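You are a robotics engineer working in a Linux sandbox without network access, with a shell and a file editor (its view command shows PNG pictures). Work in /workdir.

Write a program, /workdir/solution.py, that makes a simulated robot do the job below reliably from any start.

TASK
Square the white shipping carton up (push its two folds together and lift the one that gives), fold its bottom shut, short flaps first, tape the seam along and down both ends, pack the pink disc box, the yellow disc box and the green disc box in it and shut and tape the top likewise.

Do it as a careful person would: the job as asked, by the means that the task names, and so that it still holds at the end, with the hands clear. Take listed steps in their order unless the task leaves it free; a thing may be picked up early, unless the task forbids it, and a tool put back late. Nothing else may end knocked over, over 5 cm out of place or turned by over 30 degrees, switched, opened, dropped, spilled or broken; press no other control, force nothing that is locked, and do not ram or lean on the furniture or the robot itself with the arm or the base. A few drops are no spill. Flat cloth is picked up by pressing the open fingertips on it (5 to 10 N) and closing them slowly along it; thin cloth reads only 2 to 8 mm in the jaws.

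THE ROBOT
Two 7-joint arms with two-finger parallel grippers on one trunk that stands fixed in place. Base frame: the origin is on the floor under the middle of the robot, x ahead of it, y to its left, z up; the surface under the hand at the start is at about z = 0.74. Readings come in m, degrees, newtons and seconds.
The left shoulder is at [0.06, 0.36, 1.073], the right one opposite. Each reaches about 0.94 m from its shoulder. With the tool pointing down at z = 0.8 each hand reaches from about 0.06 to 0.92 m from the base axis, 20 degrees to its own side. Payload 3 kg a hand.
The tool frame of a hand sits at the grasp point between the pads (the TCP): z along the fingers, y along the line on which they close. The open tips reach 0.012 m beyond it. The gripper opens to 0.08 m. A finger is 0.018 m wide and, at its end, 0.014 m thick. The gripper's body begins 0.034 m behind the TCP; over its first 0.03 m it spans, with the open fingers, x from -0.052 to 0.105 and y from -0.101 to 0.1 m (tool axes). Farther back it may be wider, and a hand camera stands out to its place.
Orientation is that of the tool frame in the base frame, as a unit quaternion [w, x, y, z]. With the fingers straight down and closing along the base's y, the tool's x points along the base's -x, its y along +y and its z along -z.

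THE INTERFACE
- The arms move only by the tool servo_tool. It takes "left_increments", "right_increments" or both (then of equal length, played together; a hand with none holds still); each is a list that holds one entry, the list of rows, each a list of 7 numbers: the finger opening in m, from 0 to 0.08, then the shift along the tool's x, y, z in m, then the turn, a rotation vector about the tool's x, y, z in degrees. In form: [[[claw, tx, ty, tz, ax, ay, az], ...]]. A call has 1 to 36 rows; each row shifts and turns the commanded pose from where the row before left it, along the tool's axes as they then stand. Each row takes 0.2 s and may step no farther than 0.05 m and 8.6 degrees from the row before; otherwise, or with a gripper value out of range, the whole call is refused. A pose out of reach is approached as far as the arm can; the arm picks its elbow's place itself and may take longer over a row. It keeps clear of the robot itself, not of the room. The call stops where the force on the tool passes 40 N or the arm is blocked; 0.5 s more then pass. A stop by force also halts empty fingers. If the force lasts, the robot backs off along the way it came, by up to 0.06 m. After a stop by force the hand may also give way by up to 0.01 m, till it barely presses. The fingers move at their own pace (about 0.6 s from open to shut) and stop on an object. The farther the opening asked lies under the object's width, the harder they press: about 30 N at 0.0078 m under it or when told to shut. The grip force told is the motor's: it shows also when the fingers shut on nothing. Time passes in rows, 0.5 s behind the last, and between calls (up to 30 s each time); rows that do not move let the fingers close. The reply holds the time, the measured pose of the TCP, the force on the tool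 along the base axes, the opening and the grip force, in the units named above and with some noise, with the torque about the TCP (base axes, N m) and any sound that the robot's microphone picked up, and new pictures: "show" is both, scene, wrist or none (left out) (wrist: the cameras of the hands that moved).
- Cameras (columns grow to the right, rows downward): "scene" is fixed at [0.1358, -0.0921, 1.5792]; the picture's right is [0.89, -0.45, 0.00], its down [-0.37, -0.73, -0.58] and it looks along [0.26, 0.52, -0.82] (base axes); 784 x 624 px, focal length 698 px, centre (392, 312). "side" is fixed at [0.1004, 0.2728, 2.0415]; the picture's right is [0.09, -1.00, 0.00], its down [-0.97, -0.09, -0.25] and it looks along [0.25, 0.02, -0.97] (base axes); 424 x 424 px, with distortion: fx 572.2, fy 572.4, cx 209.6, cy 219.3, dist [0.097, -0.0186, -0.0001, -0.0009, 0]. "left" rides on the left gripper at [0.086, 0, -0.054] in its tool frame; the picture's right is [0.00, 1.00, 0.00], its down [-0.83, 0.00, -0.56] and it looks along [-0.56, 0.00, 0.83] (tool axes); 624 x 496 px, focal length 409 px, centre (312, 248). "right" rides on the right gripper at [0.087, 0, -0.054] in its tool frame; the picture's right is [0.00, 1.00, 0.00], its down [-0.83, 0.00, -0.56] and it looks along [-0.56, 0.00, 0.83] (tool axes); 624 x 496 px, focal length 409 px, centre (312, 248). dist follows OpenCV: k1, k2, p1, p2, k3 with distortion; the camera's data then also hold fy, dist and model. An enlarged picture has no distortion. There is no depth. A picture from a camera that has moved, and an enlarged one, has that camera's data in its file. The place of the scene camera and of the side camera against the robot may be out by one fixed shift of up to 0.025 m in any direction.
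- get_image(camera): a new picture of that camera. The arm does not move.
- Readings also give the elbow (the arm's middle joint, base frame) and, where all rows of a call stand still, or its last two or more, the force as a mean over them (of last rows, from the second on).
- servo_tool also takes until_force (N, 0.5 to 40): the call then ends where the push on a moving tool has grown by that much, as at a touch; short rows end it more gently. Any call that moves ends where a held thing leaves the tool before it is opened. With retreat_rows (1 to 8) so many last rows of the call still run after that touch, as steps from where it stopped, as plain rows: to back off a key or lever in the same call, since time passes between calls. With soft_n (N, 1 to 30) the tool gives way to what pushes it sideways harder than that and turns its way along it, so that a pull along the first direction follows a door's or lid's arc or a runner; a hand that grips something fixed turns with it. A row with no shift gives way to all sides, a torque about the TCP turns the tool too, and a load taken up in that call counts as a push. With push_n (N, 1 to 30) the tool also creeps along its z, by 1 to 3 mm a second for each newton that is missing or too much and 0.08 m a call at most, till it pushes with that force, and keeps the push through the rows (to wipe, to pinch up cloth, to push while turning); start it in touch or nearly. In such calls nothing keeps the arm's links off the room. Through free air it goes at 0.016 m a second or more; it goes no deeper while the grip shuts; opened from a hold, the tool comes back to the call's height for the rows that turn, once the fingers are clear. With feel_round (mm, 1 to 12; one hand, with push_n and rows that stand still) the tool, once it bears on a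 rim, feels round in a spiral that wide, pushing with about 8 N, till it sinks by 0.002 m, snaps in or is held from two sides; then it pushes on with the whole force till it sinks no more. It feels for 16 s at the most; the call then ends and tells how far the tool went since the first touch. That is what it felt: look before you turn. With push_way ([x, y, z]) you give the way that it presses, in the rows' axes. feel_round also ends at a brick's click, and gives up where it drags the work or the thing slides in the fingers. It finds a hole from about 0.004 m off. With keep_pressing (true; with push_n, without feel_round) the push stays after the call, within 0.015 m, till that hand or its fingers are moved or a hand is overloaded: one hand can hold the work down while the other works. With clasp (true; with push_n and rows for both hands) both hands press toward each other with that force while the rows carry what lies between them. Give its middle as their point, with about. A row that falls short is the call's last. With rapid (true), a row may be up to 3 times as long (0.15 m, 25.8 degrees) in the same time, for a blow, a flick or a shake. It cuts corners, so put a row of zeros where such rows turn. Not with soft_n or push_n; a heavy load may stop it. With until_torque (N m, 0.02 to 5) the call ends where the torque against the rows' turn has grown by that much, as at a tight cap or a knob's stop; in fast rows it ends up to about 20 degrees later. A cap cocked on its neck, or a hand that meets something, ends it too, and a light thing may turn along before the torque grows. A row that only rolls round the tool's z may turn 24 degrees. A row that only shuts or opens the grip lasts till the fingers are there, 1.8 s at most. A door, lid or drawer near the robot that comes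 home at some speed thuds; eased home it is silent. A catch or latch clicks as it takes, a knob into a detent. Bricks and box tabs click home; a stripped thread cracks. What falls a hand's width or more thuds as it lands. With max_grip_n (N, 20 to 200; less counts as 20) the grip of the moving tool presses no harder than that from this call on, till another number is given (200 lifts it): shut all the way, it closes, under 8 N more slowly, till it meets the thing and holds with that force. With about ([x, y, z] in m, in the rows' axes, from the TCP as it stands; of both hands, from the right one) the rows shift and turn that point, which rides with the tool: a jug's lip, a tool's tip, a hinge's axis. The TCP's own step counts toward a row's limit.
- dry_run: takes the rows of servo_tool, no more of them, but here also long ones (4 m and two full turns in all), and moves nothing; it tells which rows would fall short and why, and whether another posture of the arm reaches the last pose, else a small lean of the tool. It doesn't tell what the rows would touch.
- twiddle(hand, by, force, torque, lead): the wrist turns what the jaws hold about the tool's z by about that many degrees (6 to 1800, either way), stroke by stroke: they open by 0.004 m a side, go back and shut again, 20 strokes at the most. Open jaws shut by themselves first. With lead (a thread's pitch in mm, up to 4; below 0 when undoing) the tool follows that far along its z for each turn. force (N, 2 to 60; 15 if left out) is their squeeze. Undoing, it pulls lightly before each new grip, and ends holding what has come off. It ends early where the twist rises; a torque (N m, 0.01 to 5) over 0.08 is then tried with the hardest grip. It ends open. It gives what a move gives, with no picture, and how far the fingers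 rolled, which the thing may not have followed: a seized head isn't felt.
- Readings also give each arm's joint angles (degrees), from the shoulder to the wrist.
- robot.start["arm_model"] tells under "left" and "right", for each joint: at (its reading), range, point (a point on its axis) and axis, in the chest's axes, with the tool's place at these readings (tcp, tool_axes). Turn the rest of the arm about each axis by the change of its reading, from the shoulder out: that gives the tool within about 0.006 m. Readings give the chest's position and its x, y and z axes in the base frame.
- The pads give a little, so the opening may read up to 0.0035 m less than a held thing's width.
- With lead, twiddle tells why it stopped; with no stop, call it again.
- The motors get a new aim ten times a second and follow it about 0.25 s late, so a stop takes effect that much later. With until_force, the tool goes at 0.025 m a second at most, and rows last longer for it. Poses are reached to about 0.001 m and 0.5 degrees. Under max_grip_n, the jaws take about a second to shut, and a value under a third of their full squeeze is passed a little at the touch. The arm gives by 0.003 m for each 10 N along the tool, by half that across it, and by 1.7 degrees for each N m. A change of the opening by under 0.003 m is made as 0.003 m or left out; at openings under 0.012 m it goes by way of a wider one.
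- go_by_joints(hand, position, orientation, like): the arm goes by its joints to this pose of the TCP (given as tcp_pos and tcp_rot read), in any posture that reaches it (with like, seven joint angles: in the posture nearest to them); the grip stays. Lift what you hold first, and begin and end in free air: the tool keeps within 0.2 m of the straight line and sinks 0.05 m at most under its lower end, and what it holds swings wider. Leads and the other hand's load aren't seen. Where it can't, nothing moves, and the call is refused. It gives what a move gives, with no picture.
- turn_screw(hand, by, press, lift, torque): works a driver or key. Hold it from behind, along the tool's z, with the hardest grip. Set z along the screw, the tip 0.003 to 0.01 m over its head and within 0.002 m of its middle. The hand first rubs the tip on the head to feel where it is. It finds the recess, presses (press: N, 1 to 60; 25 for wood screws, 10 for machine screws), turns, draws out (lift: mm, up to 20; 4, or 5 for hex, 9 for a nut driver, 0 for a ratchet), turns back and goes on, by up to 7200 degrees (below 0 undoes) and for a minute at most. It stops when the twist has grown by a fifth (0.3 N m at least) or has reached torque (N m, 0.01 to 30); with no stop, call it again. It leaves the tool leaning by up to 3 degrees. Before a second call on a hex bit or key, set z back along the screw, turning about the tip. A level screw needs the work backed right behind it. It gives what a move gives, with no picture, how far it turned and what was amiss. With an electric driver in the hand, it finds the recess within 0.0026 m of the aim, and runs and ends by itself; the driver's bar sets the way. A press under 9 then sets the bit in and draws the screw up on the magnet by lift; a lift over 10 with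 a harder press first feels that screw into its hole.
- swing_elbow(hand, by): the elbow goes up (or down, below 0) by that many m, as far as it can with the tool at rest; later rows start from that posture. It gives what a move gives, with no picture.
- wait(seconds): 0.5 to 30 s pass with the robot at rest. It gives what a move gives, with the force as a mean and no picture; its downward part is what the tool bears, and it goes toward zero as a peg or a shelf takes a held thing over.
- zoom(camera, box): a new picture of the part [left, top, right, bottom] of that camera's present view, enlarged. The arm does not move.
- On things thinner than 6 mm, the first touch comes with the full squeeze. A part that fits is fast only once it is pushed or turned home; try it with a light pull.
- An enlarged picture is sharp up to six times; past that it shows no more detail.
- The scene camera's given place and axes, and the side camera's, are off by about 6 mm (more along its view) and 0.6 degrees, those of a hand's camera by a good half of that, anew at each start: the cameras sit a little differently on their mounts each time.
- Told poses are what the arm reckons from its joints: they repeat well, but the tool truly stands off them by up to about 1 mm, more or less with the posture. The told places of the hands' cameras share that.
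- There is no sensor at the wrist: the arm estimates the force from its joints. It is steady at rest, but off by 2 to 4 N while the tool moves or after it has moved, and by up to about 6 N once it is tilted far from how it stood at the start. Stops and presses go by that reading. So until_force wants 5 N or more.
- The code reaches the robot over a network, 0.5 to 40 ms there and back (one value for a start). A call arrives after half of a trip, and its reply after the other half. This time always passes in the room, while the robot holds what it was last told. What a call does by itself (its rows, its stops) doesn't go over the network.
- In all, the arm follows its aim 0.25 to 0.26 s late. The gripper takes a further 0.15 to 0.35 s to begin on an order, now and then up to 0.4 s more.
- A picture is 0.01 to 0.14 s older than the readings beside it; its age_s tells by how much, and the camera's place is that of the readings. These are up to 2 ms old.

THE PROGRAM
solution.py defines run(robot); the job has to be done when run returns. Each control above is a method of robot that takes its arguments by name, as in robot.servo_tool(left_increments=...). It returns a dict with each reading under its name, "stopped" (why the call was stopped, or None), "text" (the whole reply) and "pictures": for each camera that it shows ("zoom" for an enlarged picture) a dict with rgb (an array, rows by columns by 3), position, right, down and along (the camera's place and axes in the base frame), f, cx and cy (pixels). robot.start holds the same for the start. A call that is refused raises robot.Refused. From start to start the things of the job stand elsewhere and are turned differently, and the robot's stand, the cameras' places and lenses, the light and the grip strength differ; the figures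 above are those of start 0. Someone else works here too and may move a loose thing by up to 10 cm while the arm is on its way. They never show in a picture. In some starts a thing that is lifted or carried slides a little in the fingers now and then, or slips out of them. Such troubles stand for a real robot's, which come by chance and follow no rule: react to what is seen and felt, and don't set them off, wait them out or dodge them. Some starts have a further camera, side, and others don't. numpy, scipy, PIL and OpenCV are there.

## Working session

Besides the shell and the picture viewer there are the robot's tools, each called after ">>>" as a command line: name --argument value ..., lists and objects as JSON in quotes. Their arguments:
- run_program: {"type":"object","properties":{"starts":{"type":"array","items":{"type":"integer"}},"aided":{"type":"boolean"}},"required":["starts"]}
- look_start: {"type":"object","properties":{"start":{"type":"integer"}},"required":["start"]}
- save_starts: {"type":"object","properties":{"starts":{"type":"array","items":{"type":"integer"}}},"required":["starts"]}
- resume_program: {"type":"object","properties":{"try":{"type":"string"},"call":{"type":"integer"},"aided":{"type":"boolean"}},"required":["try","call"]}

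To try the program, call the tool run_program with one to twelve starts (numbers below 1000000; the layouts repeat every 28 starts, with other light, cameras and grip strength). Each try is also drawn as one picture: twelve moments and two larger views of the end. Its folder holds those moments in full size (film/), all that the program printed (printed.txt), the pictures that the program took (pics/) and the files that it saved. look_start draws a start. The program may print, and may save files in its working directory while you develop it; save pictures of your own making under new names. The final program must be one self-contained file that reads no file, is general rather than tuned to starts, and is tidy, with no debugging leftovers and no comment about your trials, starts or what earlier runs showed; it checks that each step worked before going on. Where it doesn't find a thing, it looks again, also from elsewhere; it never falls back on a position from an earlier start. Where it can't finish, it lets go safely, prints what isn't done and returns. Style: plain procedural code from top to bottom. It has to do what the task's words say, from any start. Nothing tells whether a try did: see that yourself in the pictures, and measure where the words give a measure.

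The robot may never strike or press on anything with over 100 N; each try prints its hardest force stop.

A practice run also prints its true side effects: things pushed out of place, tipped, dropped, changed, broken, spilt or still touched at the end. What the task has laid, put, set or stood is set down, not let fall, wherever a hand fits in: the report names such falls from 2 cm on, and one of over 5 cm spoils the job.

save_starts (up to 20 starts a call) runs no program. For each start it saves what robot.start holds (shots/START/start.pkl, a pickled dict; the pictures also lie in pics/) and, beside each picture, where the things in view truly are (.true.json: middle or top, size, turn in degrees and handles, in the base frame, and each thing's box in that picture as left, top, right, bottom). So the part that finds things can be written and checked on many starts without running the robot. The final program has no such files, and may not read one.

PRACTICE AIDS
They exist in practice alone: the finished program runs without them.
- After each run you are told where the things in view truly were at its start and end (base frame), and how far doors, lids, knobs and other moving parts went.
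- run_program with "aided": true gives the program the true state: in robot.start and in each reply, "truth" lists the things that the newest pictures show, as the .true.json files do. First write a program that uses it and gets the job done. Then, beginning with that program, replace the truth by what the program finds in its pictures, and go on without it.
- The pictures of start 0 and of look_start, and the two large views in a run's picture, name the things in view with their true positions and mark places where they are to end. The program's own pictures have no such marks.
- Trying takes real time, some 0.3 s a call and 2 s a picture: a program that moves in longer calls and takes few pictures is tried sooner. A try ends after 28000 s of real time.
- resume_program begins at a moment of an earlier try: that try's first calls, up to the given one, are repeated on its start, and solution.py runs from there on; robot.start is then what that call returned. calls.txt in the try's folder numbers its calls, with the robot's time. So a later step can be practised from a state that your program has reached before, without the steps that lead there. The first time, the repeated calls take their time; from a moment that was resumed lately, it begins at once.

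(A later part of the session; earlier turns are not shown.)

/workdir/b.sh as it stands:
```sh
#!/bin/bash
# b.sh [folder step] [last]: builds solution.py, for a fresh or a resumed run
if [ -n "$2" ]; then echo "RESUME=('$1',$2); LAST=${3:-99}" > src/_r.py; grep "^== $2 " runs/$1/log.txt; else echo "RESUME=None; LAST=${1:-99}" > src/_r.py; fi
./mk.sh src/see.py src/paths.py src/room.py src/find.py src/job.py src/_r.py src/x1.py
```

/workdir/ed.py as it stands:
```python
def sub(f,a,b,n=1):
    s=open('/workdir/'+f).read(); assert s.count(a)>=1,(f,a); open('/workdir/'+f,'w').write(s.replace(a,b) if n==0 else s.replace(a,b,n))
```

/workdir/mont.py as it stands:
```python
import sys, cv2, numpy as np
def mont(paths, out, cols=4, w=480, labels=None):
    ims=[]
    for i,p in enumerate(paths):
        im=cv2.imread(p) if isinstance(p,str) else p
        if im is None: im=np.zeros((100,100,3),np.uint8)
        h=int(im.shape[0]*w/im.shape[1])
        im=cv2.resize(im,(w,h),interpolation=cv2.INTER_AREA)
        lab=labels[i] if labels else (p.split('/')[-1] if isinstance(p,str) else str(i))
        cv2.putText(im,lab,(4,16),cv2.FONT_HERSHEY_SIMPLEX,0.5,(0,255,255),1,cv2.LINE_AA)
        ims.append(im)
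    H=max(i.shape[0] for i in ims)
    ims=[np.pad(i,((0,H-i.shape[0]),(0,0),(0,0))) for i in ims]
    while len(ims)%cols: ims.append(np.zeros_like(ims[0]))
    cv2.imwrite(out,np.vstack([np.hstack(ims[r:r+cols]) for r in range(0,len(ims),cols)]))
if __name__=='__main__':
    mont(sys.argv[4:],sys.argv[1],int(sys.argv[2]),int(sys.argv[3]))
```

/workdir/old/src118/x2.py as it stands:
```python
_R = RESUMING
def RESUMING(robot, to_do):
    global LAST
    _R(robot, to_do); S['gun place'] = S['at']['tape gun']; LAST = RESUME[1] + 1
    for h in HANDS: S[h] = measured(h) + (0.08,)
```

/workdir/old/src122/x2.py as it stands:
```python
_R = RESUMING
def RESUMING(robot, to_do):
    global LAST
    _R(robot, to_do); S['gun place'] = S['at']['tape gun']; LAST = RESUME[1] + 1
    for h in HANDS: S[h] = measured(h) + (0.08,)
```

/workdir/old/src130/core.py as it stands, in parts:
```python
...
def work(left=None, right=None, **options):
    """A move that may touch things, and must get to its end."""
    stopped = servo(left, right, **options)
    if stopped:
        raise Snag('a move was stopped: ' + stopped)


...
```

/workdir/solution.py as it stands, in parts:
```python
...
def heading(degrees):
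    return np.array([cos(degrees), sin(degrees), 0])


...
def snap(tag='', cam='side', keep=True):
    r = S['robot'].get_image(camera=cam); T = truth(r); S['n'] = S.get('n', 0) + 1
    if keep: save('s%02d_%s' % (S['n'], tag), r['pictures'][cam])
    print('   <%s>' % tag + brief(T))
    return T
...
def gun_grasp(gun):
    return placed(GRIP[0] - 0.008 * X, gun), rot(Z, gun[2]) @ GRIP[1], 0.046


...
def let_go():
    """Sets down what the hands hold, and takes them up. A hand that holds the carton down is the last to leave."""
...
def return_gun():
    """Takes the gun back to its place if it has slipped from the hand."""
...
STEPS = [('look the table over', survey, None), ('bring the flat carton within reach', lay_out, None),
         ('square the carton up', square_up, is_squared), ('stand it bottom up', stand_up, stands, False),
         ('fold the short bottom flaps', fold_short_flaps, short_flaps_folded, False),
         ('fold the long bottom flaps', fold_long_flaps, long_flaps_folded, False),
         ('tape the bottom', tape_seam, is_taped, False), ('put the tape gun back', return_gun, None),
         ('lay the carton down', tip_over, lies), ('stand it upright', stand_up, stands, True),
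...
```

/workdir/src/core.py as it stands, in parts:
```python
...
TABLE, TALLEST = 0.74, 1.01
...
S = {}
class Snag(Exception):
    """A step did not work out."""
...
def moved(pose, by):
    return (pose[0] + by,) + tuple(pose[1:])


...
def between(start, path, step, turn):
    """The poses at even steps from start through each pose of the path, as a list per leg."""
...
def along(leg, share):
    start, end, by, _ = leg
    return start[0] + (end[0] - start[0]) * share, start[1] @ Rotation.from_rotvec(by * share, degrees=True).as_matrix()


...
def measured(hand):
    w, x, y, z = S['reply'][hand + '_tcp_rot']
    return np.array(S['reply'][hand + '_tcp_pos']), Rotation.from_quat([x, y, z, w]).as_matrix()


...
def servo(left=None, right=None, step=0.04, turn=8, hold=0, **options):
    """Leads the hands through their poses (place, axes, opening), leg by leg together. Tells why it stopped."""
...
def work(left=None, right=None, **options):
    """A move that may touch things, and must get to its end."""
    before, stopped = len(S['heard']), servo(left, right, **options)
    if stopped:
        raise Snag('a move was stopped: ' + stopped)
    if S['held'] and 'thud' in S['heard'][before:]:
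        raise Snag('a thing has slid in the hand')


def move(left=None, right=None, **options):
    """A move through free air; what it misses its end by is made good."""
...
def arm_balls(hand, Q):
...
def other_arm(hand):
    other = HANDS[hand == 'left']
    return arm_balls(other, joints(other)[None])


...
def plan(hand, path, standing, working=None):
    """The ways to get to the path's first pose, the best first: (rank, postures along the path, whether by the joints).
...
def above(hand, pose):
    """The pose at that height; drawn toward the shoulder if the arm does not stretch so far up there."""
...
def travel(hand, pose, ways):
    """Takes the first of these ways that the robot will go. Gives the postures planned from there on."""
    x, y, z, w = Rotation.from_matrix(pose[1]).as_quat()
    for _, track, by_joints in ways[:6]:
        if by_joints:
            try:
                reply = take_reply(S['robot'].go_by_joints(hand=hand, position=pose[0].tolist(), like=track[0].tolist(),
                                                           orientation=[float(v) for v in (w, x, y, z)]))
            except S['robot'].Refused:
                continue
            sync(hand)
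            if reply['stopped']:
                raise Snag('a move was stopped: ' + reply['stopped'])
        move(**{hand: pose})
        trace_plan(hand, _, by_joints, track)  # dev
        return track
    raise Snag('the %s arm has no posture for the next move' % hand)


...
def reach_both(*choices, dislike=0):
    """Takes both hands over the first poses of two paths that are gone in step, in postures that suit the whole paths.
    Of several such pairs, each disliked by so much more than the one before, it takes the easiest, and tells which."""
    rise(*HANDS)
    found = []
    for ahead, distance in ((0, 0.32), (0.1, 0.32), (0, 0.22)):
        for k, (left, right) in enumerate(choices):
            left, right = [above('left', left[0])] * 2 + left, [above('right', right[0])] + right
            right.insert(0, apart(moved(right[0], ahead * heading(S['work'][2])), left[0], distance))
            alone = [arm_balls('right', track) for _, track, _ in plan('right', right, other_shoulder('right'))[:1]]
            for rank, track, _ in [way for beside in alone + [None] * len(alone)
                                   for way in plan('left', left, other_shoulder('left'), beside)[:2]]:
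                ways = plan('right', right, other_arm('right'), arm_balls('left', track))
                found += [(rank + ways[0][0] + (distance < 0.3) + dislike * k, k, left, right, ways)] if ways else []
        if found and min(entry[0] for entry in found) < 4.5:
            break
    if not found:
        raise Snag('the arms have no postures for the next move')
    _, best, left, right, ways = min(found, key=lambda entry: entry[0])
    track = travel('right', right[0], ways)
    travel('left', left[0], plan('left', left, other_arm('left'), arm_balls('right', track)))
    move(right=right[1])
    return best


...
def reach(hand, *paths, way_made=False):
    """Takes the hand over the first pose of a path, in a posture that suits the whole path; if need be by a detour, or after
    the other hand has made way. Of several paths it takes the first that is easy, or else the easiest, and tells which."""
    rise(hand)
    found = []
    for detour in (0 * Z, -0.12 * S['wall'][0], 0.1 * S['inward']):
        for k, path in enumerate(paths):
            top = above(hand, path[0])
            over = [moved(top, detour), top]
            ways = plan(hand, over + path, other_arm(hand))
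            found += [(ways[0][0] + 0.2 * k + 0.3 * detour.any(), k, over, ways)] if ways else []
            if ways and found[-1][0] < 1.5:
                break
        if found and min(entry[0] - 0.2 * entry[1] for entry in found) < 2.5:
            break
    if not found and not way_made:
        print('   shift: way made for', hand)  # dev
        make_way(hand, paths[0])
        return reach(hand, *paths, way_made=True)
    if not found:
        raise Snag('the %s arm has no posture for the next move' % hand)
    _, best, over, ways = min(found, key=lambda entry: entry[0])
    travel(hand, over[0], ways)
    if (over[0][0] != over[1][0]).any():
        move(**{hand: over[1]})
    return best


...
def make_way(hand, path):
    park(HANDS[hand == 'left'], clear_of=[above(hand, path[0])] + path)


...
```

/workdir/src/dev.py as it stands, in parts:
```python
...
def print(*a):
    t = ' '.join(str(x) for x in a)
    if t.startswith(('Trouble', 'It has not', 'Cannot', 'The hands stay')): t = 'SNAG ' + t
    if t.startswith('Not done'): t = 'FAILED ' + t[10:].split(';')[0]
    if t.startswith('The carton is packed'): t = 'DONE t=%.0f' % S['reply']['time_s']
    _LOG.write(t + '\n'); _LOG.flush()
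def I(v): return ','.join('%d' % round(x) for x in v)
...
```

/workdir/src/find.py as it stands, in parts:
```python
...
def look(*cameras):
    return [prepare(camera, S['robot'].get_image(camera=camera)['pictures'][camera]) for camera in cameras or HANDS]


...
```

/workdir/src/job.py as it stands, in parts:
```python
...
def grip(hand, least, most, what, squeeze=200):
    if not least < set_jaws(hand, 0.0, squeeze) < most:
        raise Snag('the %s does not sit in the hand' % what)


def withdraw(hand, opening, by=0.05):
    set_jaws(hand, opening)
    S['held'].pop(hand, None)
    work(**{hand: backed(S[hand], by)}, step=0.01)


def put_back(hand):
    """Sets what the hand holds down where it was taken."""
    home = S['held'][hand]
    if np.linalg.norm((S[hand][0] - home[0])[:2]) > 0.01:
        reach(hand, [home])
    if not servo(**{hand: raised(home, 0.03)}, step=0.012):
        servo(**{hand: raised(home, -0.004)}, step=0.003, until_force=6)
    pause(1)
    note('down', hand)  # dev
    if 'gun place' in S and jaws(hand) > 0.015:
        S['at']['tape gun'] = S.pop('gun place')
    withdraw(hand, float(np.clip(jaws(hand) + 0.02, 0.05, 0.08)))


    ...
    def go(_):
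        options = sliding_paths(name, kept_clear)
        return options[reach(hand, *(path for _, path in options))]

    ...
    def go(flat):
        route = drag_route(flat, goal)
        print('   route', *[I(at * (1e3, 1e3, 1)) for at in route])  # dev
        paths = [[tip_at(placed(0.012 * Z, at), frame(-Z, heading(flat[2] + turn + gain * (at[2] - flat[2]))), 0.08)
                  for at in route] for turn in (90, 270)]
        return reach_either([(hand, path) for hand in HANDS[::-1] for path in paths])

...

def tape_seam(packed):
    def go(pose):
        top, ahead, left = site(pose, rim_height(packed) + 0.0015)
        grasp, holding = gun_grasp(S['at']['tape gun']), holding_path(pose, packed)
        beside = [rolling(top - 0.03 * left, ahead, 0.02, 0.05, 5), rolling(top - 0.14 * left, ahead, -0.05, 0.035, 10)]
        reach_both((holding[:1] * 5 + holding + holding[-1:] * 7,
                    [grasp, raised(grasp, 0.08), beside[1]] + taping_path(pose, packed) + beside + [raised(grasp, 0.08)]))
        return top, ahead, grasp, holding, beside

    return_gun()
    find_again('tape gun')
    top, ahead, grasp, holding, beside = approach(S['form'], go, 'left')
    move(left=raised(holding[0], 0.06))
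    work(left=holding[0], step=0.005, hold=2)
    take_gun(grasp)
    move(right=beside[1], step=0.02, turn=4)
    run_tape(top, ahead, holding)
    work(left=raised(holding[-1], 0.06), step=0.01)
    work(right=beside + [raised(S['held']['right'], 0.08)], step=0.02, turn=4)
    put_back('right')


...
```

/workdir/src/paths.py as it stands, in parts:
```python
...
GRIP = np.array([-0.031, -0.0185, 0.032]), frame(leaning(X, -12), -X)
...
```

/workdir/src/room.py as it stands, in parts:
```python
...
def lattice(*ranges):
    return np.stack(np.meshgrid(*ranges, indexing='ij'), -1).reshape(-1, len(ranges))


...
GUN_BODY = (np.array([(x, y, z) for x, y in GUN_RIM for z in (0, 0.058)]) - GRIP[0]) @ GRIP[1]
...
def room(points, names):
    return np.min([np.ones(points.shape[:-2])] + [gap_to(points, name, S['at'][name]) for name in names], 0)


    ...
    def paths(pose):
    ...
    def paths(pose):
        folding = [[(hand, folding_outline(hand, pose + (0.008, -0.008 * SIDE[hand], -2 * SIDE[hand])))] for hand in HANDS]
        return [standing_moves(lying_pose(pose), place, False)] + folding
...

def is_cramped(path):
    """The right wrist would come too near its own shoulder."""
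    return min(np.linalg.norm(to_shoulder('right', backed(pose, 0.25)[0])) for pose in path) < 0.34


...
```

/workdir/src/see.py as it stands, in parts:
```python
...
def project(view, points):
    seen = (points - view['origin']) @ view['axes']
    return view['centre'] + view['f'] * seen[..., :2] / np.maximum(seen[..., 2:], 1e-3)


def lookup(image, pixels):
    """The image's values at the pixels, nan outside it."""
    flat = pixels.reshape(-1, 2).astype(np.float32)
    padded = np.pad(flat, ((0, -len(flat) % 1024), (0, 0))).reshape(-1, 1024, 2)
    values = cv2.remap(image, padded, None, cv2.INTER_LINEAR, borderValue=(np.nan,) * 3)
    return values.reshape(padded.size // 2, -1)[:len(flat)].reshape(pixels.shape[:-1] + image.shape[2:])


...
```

View /workdir/v/a.png

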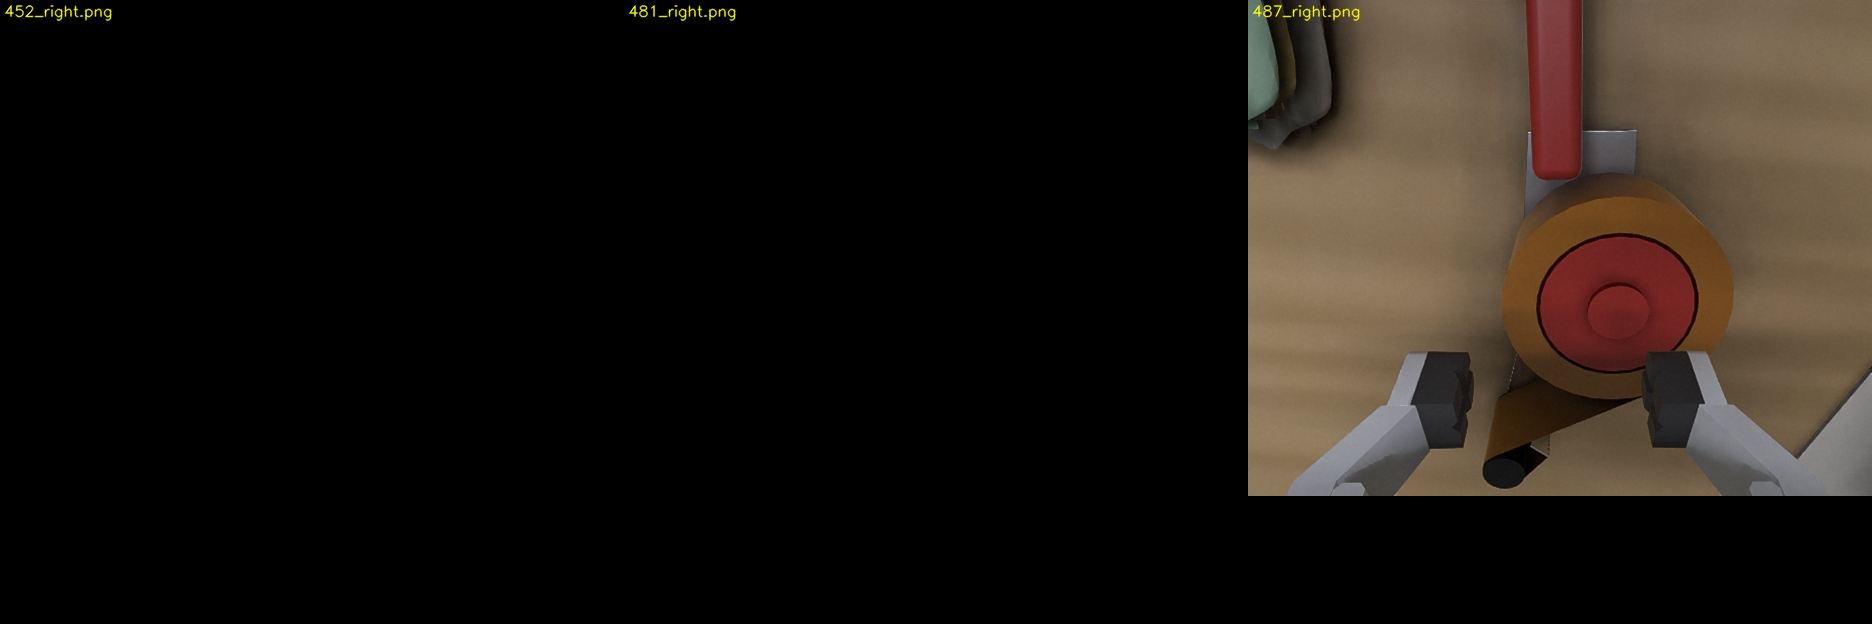

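```bash
cd /workdir; python3 mont.py v/a.png 3 624 $(ls runs/132_start156/pics/*_right.png | tail -1) $(ls runs/130_start149/pics/*_right.png | awk -F/ '{split($4,a,"_"); if (a[1]>505 && a[1]<530) print}' | head -5)
```

```text
(no output)
```

View /workdir/v/a.png

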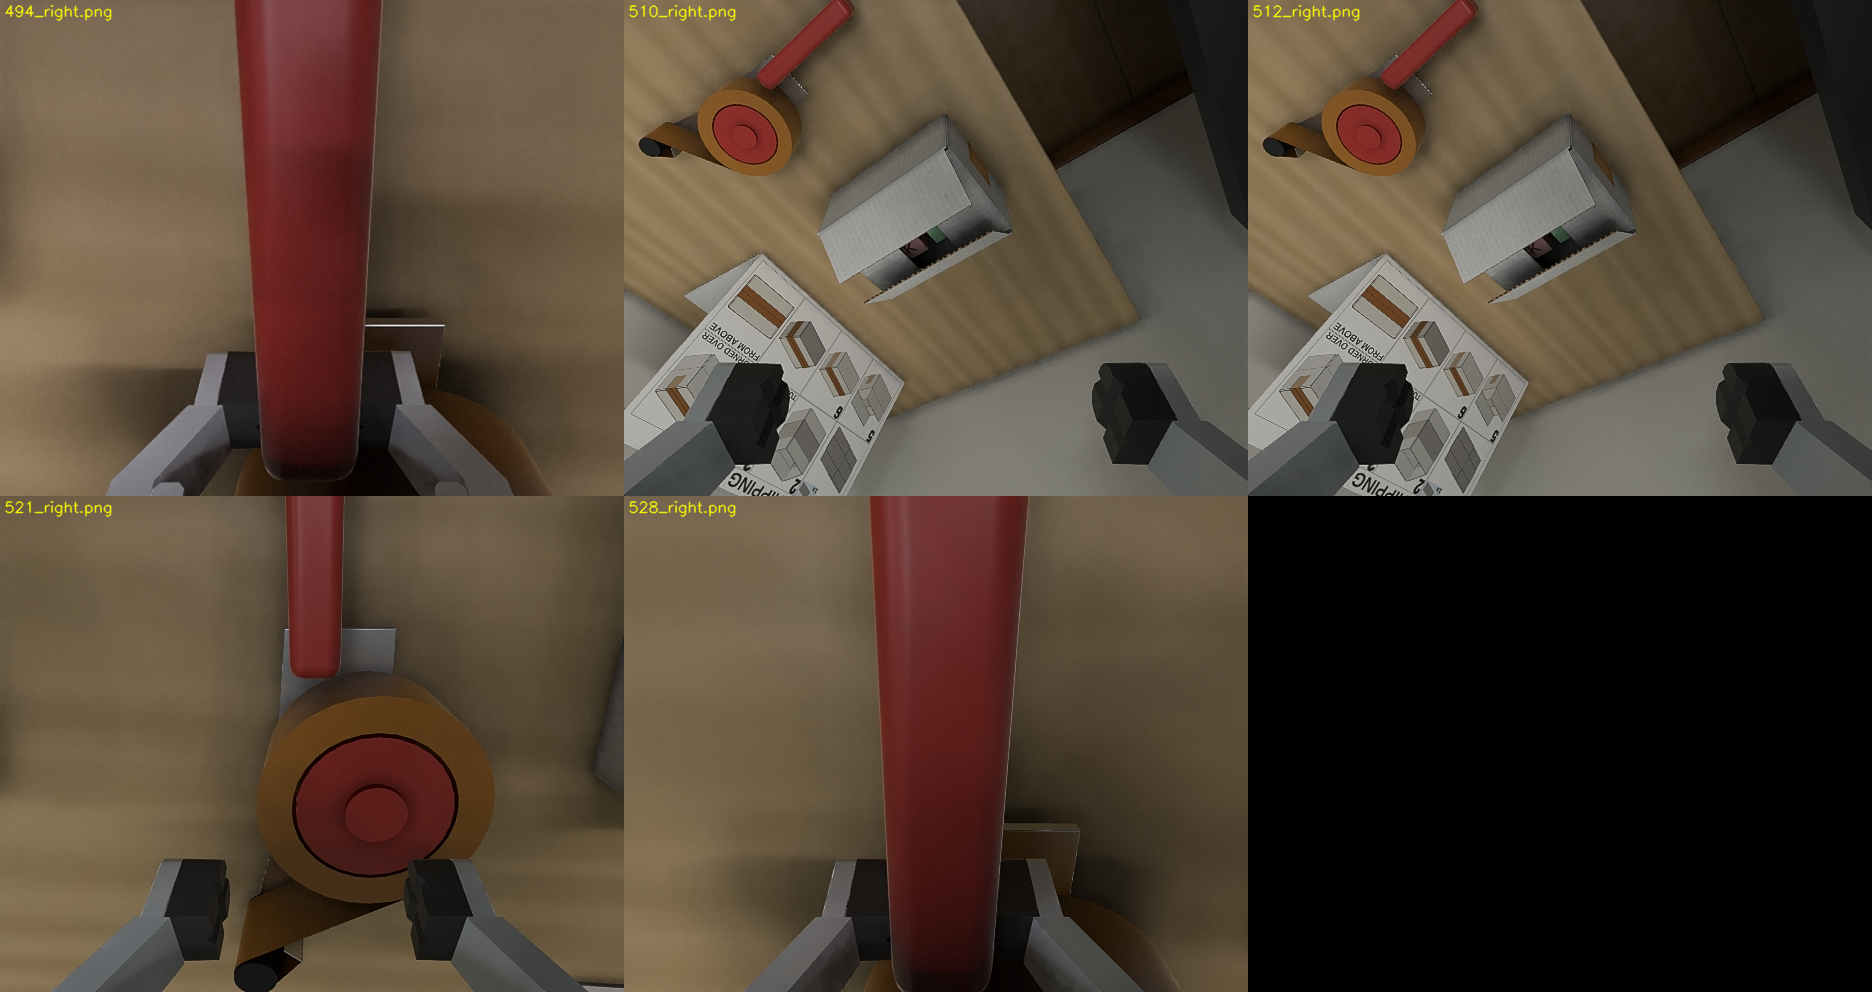

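```bash
cd /workdir; tail -16 runs/132_start156/calls.txt | cut -c1-200; cat src/x2.py; cat mk.sh; grep -n "Refused" src/*.py
```

```text
455 1115.6 s servo_tool
456 1116.6 s servo_tool
457 1118.2 s servo_tool
458 1118.2 s get_image
459 1119.7 s wait
460 1123.3 s servo_tool
461 1125.0 s servo_tool
462 1126.4 s servo_tool
463 1129.7 s servo_tool
464 1130.4 s servo_tool
465 1132.2 s wait
466 1132.9 s servo_tool
467 1134.6 s servo_tool
468 1136.0 s servo_tool
469 1136.7 s servo_tool
470 1137.4 s servo_tool

def experiment(colour):
    hand = 'left'
    name = find_upright_or_fallen(colour)
    for k, (by, turn, lean) in enumerate([(0.04 * X + 0.06 * Y, 0, 0), (-0.03 * X - 0.05 * Y, 20, 0), (0.06 * X, -20, 25), (0.05 * Y - 0.04 * X, 0, 40), (0.04 * X - 0.04 * Y, 15, 0)]):
        box = S['at'][name]
        press = top_press(box, (90 if lean == 0 else -90) - box[2], lean); goal = box + (by[0], by[1], turn)
        path = [press, carried_along(press, box, goal)]
        reach(hand, path)
        try: drag(hand, path)
        except Snag as e: print(e); let_go()
        print('goal', I(goal * (1e3, 1e3, 1)), I(joints(hand))); S['at'][name] = goal; find_again(name, True)
STEPS[12] = ('experiment', experiment, None, 'yellow')
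#!/bin/bash
cat src/core.py src/dev.py "$@" > solution.py; python3 -m py_compile solution.py
src/core.py:389:            except S['robot'].Refused:
src/dev.py:85:        if k in ('start', 'Refused'): return f
src/job.py:605:        except (Snag, S['robot'].Refused) as snag:
src/job.py:630:    except (Snag, robot.Refused) as snag:
```

```bash
cd /workdir; python3 - <<'E'
from ed import sub
sub('src/core.py','''    """Takes the first of these ways that the robot will go. Gives the postures planned from there on."""''','''    """Takes the first of these ways that the robot will go, if any. Gives the postures planned from there on."""''')
sub('src/core.py','''            except S['robot'].Refused:
                continue
''','''            except S['robot'].Refused:
                print('     ?? refused', hand, str(sys.exc_info()[1])[:160])  # dev
                continue
''')
sub('src/core.py','''        return track
    raise Snag('the %s arm has no posture for the next move' % hand)
''','''        return track
    return None
''')
sub('src/core.py','''    if not found:
        raise Snag('the arms have no postures for the next move')
    _, best, left, right, ways = min(found, key=lambda entry: entry[0])
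    track = travel('right', right[0], ways)
    travel('left', left[0], plan('left', left, other_arm('left'), arm_balls('right', track)))
    move(right=right[1])
    return best
''','''    for _, best, left, right, ways in sorted(found, key=lambda entry: entry[0])[:1]:
        track = travel('right', right[0], ways)
        ways = [] if track is None else plan('left', left, other_arm('left'), arm_balls('right', track))
        if travel('left', left[0], ways) is not None:
            move(right=right[1])
            return best
    raise Snag('the arms have no postures for the next move')
''')
sub('src/core.py','''    if not found and not way_made:
        print('   shift: way made for', hand)  # dev
        make_way(hand, paths[0])
        return reach(hand, *paths, way_made=True)
    if not found:
        raise Snag('the %s arm has no posture for the next move' % hand)
    _, best, over, ways = min(found, key=lambda entry: entry[0])
    travel(hand, over[0], ways)
    if (over[0][0] != over[1][0]).any():
        move(**{hand: over[1]})
    return best
''','''    for _, best, over, ways in sorted(found, key=lambda entry: entry[0]):
        if travel(hand, over[0], ways) is not None:
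            if (over[0][0] != over[1][0]).any():
                move(**{hand: over[1]})
            return best
    if way_made:
        raise Snag('the %s arm has no posture for the next move' % hand)
    print('   shift: way made for', hand)  # dev
    make_way(hand, paths[0])
    return reach(hand, *paths, way_made=True)
''')
sub('src/core.py','''    before, stopped = len(S['heard']), servo(left, right, **options)
    if stopped:
        raise Snag('a move was stopped: ' + stopped)
    if S['held'] and 'thud' in S['heard'][before:]:
        raise Snag('a thing has slid in the hand')
''','''    stopped = servo(left, right, **options)
    if stopped:
        raise Snag('a move was stopped: ' + stopped)
''')
sub('src/job.py','''        reach(hand, [home])
''','''        try:
            reach(hand, [home])
        except Snag:
            servo(**{hand: above(hand, home)}, step=0.015, turn=4)
''')
sub('src/job.py','''def tape_seam(packed):
''','''def check_gun():
    """Looks whether the handle has slid through the fingers. If so, lays the gun down at its place, nose first."""
    place, axes = measured('right')
    view, = look('right')
    handle = place + (lattice(np.linspace(-0.105, -0.085, 5), [-0.018], [0.0445]) - GRIP[0]) @ GRIP[1] @ axes.T
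    print('     handle', np.round(lookup(view['tone'], project(view, handle))[:, 0], 2), I(project(view, handle)[:, 1]))  # dev
    if np.median(lookup(view['tone'], project(view, handle))[:, 0]) > 0.4:
        return
    home = S['held'].pop('right')
    work(right=laying_path(S['right'], home), step=0.008, turn=3, hold=2)
    withdraw('right', 0.05)
    raise Snag('the tape gun has slid in the hand')


def tape_seam(packed):
''')
sub('src/job.py','''    move(right=beside[1], step=0.02, turn=4)
''','''    move(right=beside[1], step=0.02, turn=4)
    check_gun()
''')
sub('src/room.py','''def is_cramped(path):
''','''def laying_path(start, home):
    """The way back for a hand that has the gun by the end of its handle, with the gun's lowest point just over the table."""
    slid = 0.115 * GRIP[1][0]
    leg, = between(start, [moved(home, -home[1] @ slid)], 1, 180)
    poses = [along(leg, share) for share in np.linspace(0.1, 1, 10)]
    return [(np.r_[place[:2], TABLE + 0.001 - ((GUN_BODY + slid) @ axes[2]).min()], axes, 0.0) for place, axes in poses]


def is_cramped(path):
''')
E
./b.sh 132_start156 16
```

```text
== 16 tape the top t=1072 call=433 g=63 cpu=174
```

>>> resume_program --try "132_start156" --call 433

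```text
start 156: the program ran to its end; ended at 1495 s after 207 calls; force stops 0; side effects: none; picture: runs/133_start156/film.png
truly, at the start (base frame, m): white shipping carton middle [0.614, 0.145, 0.741], turned -89.0 degrees; disc box middle [0.677, 0.457, 0.778], turned -19.0 degrees; white shipping carton inside top [0.569, 0.144, 0.813], turned -89.0 degrees; disc box middle [0.486, 0.396, 0.778], turned 99.0 degrees; disc box middle [0.634, 0.346, 0.778], turned 15.0 degrees; white shipping carton back bottom flap middle [0.53, 0.004, 0.75], turned to 0.0 degrees (shut 90.0, open 0.0); white shipping carton right bottom flap middle [0.534, -0.026, 0.744], turned to -0.0 degrees (shut 90.0, open 0.0); white shipping carton front bottom flap middle [0.528, 0.144, 0.741], turned to 0.0 degrees (shut 90.0, open 0.0); white shipping carton left bottom flap middle [0.531, 0.174, 0.747], turned to 0.0 degrees (shut 90.0, open 0.0); white shipping carton back wall middle [0.616, 0.005, 0.75], turned to 178.0 degrees (shut 90.0, open 0.0); white shipping carton right wall middle [0.616, -0.025, 0.744], turned to 2.0 degrees (shut 90.0, open 0.0); white shipping carton left wall middle [0.613, 0.175, 0.747], turned to 2.0 degrees (shut 90.0, open 0.0); white shipping carton back top flap middle [0.701, 0.006, 0.75], turned to 0.0 degrees (shut 90.0, open 0.0)
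truly, at the end (base frame, m): white shipping carton middle [0.552, 0.155, 0.791], turned 6.0 degrees; disc box middle [0.606, 0.115, 0.784], turned -175.0 degrees; white shipping carton inside top [0.559, 0.084, 0.747], turned 6.0 degrees; disc box middle [0.606, 0.062, 0.784], turned -176.0 degrees; disc box middle [0.509, 0.106, 0.784], turned 5.0 degrees; white shipping carton left top flap middle [0.494, 0.077, 0.838], turned to 90.0 degrees (shut 90.0, open 0.0); white shipping carton back top flap middle [0.563, 0.048, 0.841], turned to 90.1 degrees (shut 90.0, open 0.0); white shipping carton front top flap middle [0.556, 0.12, 0.841], turned to 90.3 degrees (shut 90.0, open 0.0); white shipping carton left wall middle [0.458, 0.074, 0.791], turned to 89.9 degrees (shut 90.0, open 0.0); white shipping carton back wall middle [0.567, 0.013, 0.791], turned to 90.1 degrees (shut 90.0, open 0.0); white shipping carton right top flap middle [0.625, 0.09, 0.838], turned to 90.0 degrees (shut 90.0, open 0.0)
truly, parts that move: white shipping carton back bottom flap turns from 90 (shut) to 0 (open) degrees: 0 at the start, -1.7 to 90.3 on the way, 90 at the end; white shipping carton right bottom flap turns from 90 (shut) to 0 (open) degrees: -0 at the start, -0 to 107.2 on the way, 89.7 at the end; white shipping carton front bottom flap turns from 90 (shut) to 0 (open) degrees: 0 at the start, -1.5 to 90.3 on the way, 90 at the end; white shipping carton left bottom flap turns from 90 (shut) to 0 (open) degrees: 0 at the start, 0 to 107.5 on the way, 89.7 at the end; white shipping carton back wall turns from 90 (shut) to 0 (open) degrees: 178 at the start, 48.6 to 178 on the way, 90.1 at the end; white shipping carton right wall turns from 90 (shut) to 0 (open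) degrees: 2 at the start, 2 to 131.4 on the way, 89.9 at the end; white shipping carton left wall turns from 90 (shut) to 0 (open) degrees: 2 at the start, 2 to 131.4 on the way, 89.9 at the end; white shipping carton back top flap turns from 90 (shut) to 0 (open) degrees: 0 at the start, -106.6 to 90.3 on the way, 90.1 at the end
```

```bash
cd /workdir; cut -c1-200 runs/133_start156/log.txt
```

```text
== 16 tape the top t=1072 call=433 g=63 cpu=1
  see tapegun 746,-209,3 q0.80 
   reach right rank 1.6 s 35,33,-35,72,18,93,-2 -> 33,45,-28,88,24,65,-5 
   reach left rank 1.9 J 5,-10,26,125,5,64,28 -> -6,26,22,125,57,36,-126 
  again stancart 560,93,0,0,86,80,44,46 q0.87 
  again tapegun 747,-210,4 q0.89 
     handle [-0.   -0.    0.    0.01  0.01] 76,114,149,183,214
     !! t=1112.5 stopped in row 6 (right hand): the held thing left the tool; the commanded pose is now the measured one
SNAG Trouble while trying to tape the top: a move was stopped: stopped in row 6 (right hand): the held thing left the tool; the commanded pose is now the measured one.
   <snag>
[snag] t=1112.5 | L p=486,94,857 e=1,-1,6 F=-1,2,6 q=7,15,24,137,-13,30,41 | R p=611,-74,1033 e=0,0,0 F=0,4,-2 g=0.0 q=15,27,-9,110,90,96,25
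  see stancart 560,92,2,0,87,79,45,45 q0.69 
     truth 
     tape [0.0, 0.0]
SNAG It has not worked to tape the top.
  see tapegun 540,-33,184 q0.67 
   shift gun 540,-33,184 747,-210,184
  again tapegun 540,-33,184 q0.00 
  see tapegun 539,-32,184 q0.59 
   shift gun 539,-32,184 747,-210,184
[press] t=1155.6 | R p=503,-40,809 e=0,1,2 F=-1,0,2
[press] t=1156.9 | R p=503,-40,809 e=1,1,4 F=-2,0,5
[press] t=1158.3 | R p=503,-40,809 e=1,1,6 F=-3,0,10
[dragged] t=1188.5 | R p=707,-223,809 e=-3,-5,6 F=-5,2,10
  see tapegun 731,-190,192 q0.79 
  again tapegun 731,-193,191 q0.51 
  again tapegun 732,-193,191 q0.67 
[down] t=1237.4 | R p=720,-230,772 e=0,0,0 F=0,-1,-3 g=21.8
  see tapegun 750,-209,3 q0.58 
   reach right rank 1.6 s 13,30,-3,71,3,91,7 -> 11,42,0,88,2,62,7 
   reach left rank 1.7 s -4,-10,35,125,7,64,29 -> -13,27,30,126,55,31,-124 
  again stancart 559,90,2,0,86,79,44,46 q0.86 
  again tapegun 752,-209,3 q0.88 
     !! t=1273.4 stopped in row 10 (right hand): the held thing left the tool; the commanded pose is now the measured one
SNAG Trouble while trying to tape the top: a move was stopped: stopped in row 10 (right hand): the held thing left the tool; the commanded pose is now the measured one.
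   <snag>
[snag] t=1273.4 | L p=485,87,857 e=0,-2,6 F=1,2,6 q=0,17,31,136,-17,30,47 | R p=688,-168,921 e=0,0,0 F=-1,-1,-2 g=0.0 q=2,44,8,77,29,86,17
  see stancart 559,89,3,0,88,79,45,45 q0.69 
     truth 
     tape [0.0, 0.0]
SNAG It has not worked to tape the top.
  see tapegun 704,-146,333 q0.85 
  again tapegun 704,-146,334 q0.96 
  again tapegun 704,-146,333 q0.87 
[down] t=1327.1 | R p=723,-230,773 e=0,0,0 F=0,0,-4 g=21.8
  see tapegun 753,-209,2 q0.58 
   reach right rank 1.7 s 3,31,10,70,-3,92,11 -> 2,43,11,87,-7,63,12 
   reach left rank 1.7 s -13,-11,43,124,9,64,30 -> -20,28,37,127,53,28,-121 
  again stancart 559,88,3,0,87,79,44,46 q0.87 
  again tapegun 755,-210,2 q0.88 
     handle [0.97 0.96 0.94 0.93 0.9 ] 76,113,149,182,214
    119,40:-2 119,40:-1 118,40:-1 116,40:0 114,40:1g21 113,40:2g21 111,40:3g21R 111,25:3g21R 111,8:2g21R 94,16:-7g21 94,14:0g21R 78,12:4g21R 55,13:1R 30,13:-1R 0,13:0R 30,13:2RR 60,13:0R 94,13:-1g21RR
     !! t=1453.8 heard: snap
[down] t=1472.6 | R p=727,-231,772 e=-1,0,0 F=1,0,-4 g=21.8
  see stancart 559,85,6,0,90,90,87,71 q0.54 
     truth 
     tape [1.0, 1.0]
     tape [0.73, 1.0]
     tape [1.0]
== 17 put the tape gun back t=1490 call=638 g=94 cpu=26
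DONE t=1495
```

View /workdir/runs/133_start156/film.png

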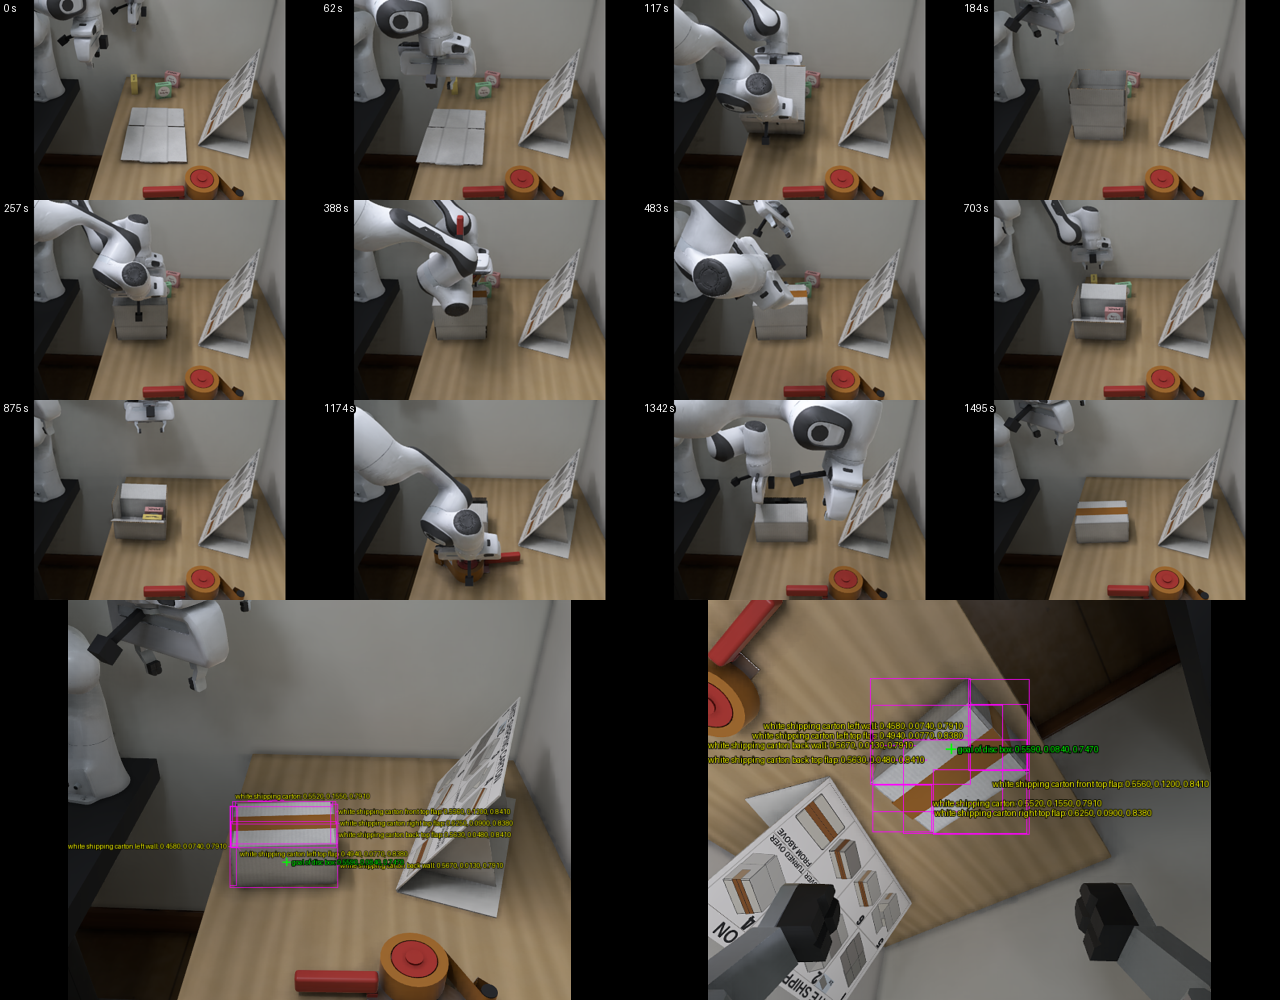

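```bash
cd /workdir; python3 - <<'E'
from ed import sub
sub('src/job.py','''    """Looks whether the handle has slid through the fingers. If so, lays the gun down at its place, nose first."""''','''    """Looks whether the handle has slid through the fingers. If so, takes it lower, and lays the gun down at its place."""''')
sub('src/job.py','''    home = S['held'].pop('right')
    work(right=laying_path(S['right'], home), step=0.008, turn=3, hold=2)
''','''    work(right=[(place, axes, 0.026)] * 4 + [(place + 0.04 * axes @ GRIP[1][0], axes, 0.026)], step=0.014, hold=1)
    grip('right', 0.016, 0.025, 'tape gun')
    work(right=laying_path(S['right'], S['held']['right']), step=0.008, turn=3, hold=2)
''')
sub('src/room.py','''    """The way back for a hand that has the gun by the end of its handle, with the gun's lowest point just over the table."""
    slid = 0.115 * GRIP[1][0]''','''    """The way back for a hand that has the gun near the end of its handle, with the gun's nose just over the table."""
    slid = 0.088 * GRIP[1][0]''')
E
./b.sh 132_start156 16 16; sed -i 's/^    raise Snag(.the tape gun has slid in the hand.)/    snap("laid","scene"); sys.exit() if RESUME else 0\n&/' solution.py; grep -n "sys.exit" solution.py
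```

```text
== 16 tape the top t=1072 call=433 g=63 cpu=174
2135:    snap("laid","scene"); sys.exit() if RESUME else 0
```

>>> resume_program --try "132_start156" --call 433

```text
start 156: the program ran to its end; ended at 1248 s after 80 calls; force stops 0; side effects: none; picture: runs/134_start156/film.png
truly, at the start (base frame, m): white shipping carton middle [0.614, 0.145, 0.741], turned -89.0 degrees; disc box middle [0.677, 0.457, 0.778], turned -19.0 degrees; white shipping carton inside top [0.569, 0.144, 0.813], turned -89.0 degrees; disc box middle [0.486, 0.396, 0.778], turned 99.0 degrees; disc box middle [0.634, 0.346, 0.778], turned 15.0 degrees; white shipping carton back bottom flap middle [0.53, 0.004, 0.75], turned to 0.0 degrees (shut 90.0, open 0.0); white shipping carton right bottom flap middle [0.534, -0.026, 0.744], turned to -0.0 degrees (shut 90.0, open 0.0); white shipping carton front bottom flap middle [0.528, 0.144, 0.741], turned to 0.0 degrees (shut 90.0, open 0.0); white shipping carton left bottom flap middle [0.531, 0.174, 0.747], turned to 0.0 degrees (shut 90.0, open 0.0); white shipping carton back wall middle [0.616, 0.005, 0.75], turned to 178.0 degrees (shut 90.0, open 0.0); white shipping carton right wall middle [0.616, -0.025, 0.744], turned to 2.0 degrees (shut 90.0, open 0.0); white shipping carton left wall middle [0.613, 0.175, 0.747], turned to 2.0 degrees (shut 90.0, open 0.0); white shipping carton back top flap middle [0.701, 0.006, 0.75], turned to 0.0 degrees (shut 90.0, open 0.0)
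truly, at the end (base frame, m): white shipping carton middle [0.557, 0.159, 0.791], turned 3.0 degrees; disc box middle [0.609, 0.117, 0.784], turned -177.0 degrees; white shipping carton inside top [0.56, 0.088, 0.747], turned 3.0 degrees; disc box middle [0.607, 0.064, 0.784], turned -178.0 degrees; disc box middle [0.511, 0.112, 0.784], turned 3.0 degrees; white shipping carton left top flap middle [0.495, 0.084, 0.838], turned to 90.0 degrees (shut 90.0, open 0.0); white shipping carton back top flap middle [0.563, 0.052, 0.841], turned to 90.1 degrees (shut 90.0, open 0.0); white shipping carton front top flap middle [0.559, 0.124, 0.841], turned to 90.3 degrees (shut 90.0, open 0.0); white shipping carton left wall middle [0.459, 0.082, 0.791], turned to 89.8 degrees (shut 90.0, open 0.0); white shipping carton back wall middle [0.565, 0.016, 0.791], turned to 90.2 degrees (shut 90.0, open 0.0); white shipping carton right top flap middle [0.627, 0.091, 0.838], turned to 90.0 degrees (shut 90.0, open 0.0)
truly, parts that move: white shipping carton back bottom flap turns from 90 (shut) to 0 (open) degrees: 0 at the start, 0 to 90 on the way, 90 at the end; white shipping carton right bottom flap turns from 90 (shut) to 0 (open) degrees: -0 at the start, -0 to 89.7 on the way, 89.7 at the end; white shipping carton front bottom flap turns from 90 (shut) to 0 (open) degrees: 0 at the start, 0 to 90 on the way, 90 at the end; white shipping carton left bottom flap turns from 90 (shut) to 0 (open) degrees: 0 at the start, 0 to 0 on the way, 0 at the end; white shipping carton back wall turns from 90 (shut) to 0 (open) degrees: 178 at the start, 90.2 to 178 on the way, 90.2 at the end; white shipping carton right wall turns from 90 (shut) to 0 (open) degrees: 2 at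 the start, 2 to 89.8 on the way, 89.8 at the end; white shipping carton left wall turns from 90 (shut) to 0 (open) degrees: 2 at the start, 2 to 89.9 on the way, 89.8 at the end; white shipping carton back top flap turns from 90 (shut) to 0 (open) degrees: 0 at the start, 0 to 90.3 on the way, 90.1 at the end
```

```bash
cd /workdir; awk '$2>1100 && $2<1114' runs/133_start156/calls.txt | tr '\n' ';'; awk '$2>1155 && $2<1171' runs/130_start149/calls.txt | tr '\n' ';'; cat > src/x2.py <<'E'

def experiment():
    gun = S['at']['tape gun']
    S['gun place'] = gun; S['right'] = S['right'][:2] + (0.0,); S['left'] = S['left'][:2] + (0.045,)
    S['held']['right'] = moved(gun_grasp(gun), 0.008 * heading(gun[2]))[:2] + (0.0,)
    snap('before', 'scene')
    try: check_gun()
    except Snag as e: print(e); snap('after', 'scene'); let_go()
    return_gun()
STEPS[16] = ('experiment', experiment, None)
E
cat bx.sh; ./b.sh 132_start156 16 16; cat src/x2.py >> solution.py
```

```text
450 1100.5 s servo_tool;451 1100.5 s get_image;452 1102.2 s servo_tool;453 1109.5 s servo_tool;454 1110.4 s servo_tool;455 1110.4 s get_image;456 1112.5 s servo_tool;457 1112.5 s get_image;479 1155.7 s servo_tool;480 1157.0 s servo_tool;481 1157.0 s get_image;482 1158.6 s servo_tool;483 1164.9 s servo_tool;484 1170.2 s servo_tool;485 1170.2 s get_image;#!/bin/bash
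# bx.sh folder step file: a resumed experiment
echo "RESUME=('$1',$2); LAST=99" > src/_r.py
./mk.sh src/see.py src/paths.py src/room.py src/find.py src/job.py src/_r.py src/x1.py src/${3:-x2.py}
== 16 tape the top t=1072 call=433 g=63 cpu=174
```

>>> resume_program --try "133_start156" --call 454

```text
start 156: the program ran to its end; ended at 1167 s after 28 calls; force stops 0; side effects: none; picture: runs/135_start156/film.png
truly, at the start (base frame, m): white shipping carton middle [0.614, 0.145, 0.741], turned -89.0 degrees; disc box middle [0.677, 0.457, 0.778], turned -19.0 degrees; white shipping carton inside top [0.569, 0.144, 0.813], turned -89.0 degrees; disc box middle [0.486, 0.396, 0.778], turned 99.0 degrees; disc box middle [0.634, 0.346, 0.778], turned 15.0 degrees; white shipping carton back bottom flap middle [0.53, 0.004, 0.75], turned to 0.0 degrees (shut 90.0, open 0.0); white shipping carton right bottom flap middle [0.534, -0.026, 0.744], turned to -0.0 degrees (shut 90.0, open 0.0); white shipping carton front bottom flap middle [0.528, 0.144, 0.741], turned to 0.0 degrees (shut 90.0, open 0.0); white shipping carton left bottom flap middle [0.531, 0.174, 0.747], turned to 0.0 degrees (shut 90.0, open 0.0); white shipping carton back wall middle [0.616, 0.005, 0.75], turned to 178.0 degrees (shut 90.0, open 0.0); white shipping carton right wall middle [0.616, -0.025, 0.744], turned to 2.0 degrees (shut 90.0, open 0.0); white shipping carton left wall middle [0.613, 0.175, 0.747], turned to 2.0 degrees (shut 90.0, open 0.0); white shipping carton back top flap middle [0.701, 0.006, 0.75], turned to 0.0 degrees (shut 90.0, open 0.0)
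truly, at the end (base frame, m): white shipping carton middle [0.557, 0.162, 0.791], turned 1.0 degrees; disc box middle [0.608, 0.118, 0.784], turned -179.0 degrees; white shipping carton inside top [0.559, 0.09, 0.747], turned 1.0 degrees; disc box middle [0.604, 0.066, 0.784], turned -180.0 degrees; disc box middle [0.51, 0.116, 0.784], turned 1.0 degrees; white shipping carton back top flap middle [0.56, 0.044, 0.866], turned to 45.5 degrees (shut 90.0, open 0.0); white shipping carton front top flap middle [0.558, 0.137, 0.866], turned to 45.2 degrees (shut 90.0, open 0.0); white shipping carton left top flap middle [0.493, 0.089, 0.84], turned to 86.4 degrees (shut 90.0, open 0.0); white shipping carton right top flap middle [0.625, 0.092, 0.84], turned to 86.5 degrees (shut 90.0, open 0.0); white shipping carton back wall middle [0.561, 0.019, 0.791], turned to 90.2 degrees (shut 90.0, open 0.0); white shipping carton left wall middle [0.457, 0.088, 0.791], turned to 89.8 degrees (shut 90.0, open 0.0)
truly, parts that move: white shipping carton back bottom flap turns from 90 (shut) to 0 (open) degrees: 0 at the start, 0 to 90 on the way, 90 at the end; white shipping carton right bottom flap turns from 90 (shut) to 0 (open) degrees: -0 at the start, -0 to 89.7 on the way, 89.7 at the end; white shipping carton front bottom flap turns from 90 (shut) to 0 (open) degrees: 0 at the start, 0 to 90 on the way, 90 at the end; white shipping carton left bottom flap turns from 90 (shut) to 0 (open) degrees: 0 at the start, 0 to 0 on the way, 0 at the end; white shipping carton back wall turns from 90 (shut) to 0 (open) degrees: 178 at the start, 90.2 to 178 on the way, 90.2 at the end; white shipping carton right wall turns from 90 (shut) to 0 (open) degrees: 2 at the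 start, 2 to 89.8 on the way, 89.8 at the end; white shipping carton left wall turns from 90 (shut) to 0 (open) degrees: 2 at the start, 2 to 89.8 on the way, 89.8 at the end; white shipping carton back top flap turns from 90 (shut) to 0 (open) degrees: 0 at the start, 0 to 90.2 on the way, 45.5 at the end
```

```bash
cd /workdir; cut -c1-200 runs/135_start156/log.txt; python3 mont.py v/a.png 2 784 runs/135_start156/s0*.png
```

```text
== 16 experiment t=1110 call=433 g=63 cpu=0
   <before>
     handle [1.03 1.   0.99 0.98 0.92] 77,115,150,183,215
     !! t=1120.8 heard: thud, thud
  see tapegunonitsroll 694,20,320 q0.44 
  see tapegunonitsroll 688,130,244 q0.64 
   shift: way made for right
SNAG Cannot go on: IndexError('tuple index out of range').
SNAG Traceback (most recent call last):
  File "solution.py", line 2367, in run
    while to_do and carry_out(*to_do[0]):
                    ~~~~~~~~~^^^^^^^^^^^
  File "solution.py", line 2349, in carry_out
    action(*arguments)
    ~~~~~~^^^^^^^^^^^^
  File "solution.py", line 2408, in experiment
    return_gun()
    ~~~~~~~~~~^^
  File "solution.py", line 2211, in return_gun
    topple_gun(name)
    ~~~~~~~~~~^^^^^^
  File "solution.py", line 2176, in topple_gun
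    grasp, *way = approach(name, go, 'right')
                  ~~~~~~~~^^^^^^^^^^^^^^^^^^^
  File "solution.py", line 1722, in approach
    outcome, pose = go(planned), seen_again(name, *hands)
                    ~~^^^^^^^^^
  File "solution.py", line 2174, in go
    return paths[reach('right', *paths)]
                 ~~~~~^^^^^^^^^^^^^^^^^
  File "solution.py", line 460, in reach
    make_way(hand, paths[0])
                   ~~~~~^^^
IndexError: tuple index out of range

[down] t=1154.3 | R p=712,-231,768 e=-2,-1,0 F=0,-2,-1 g=0.0
FAILED experiment
```

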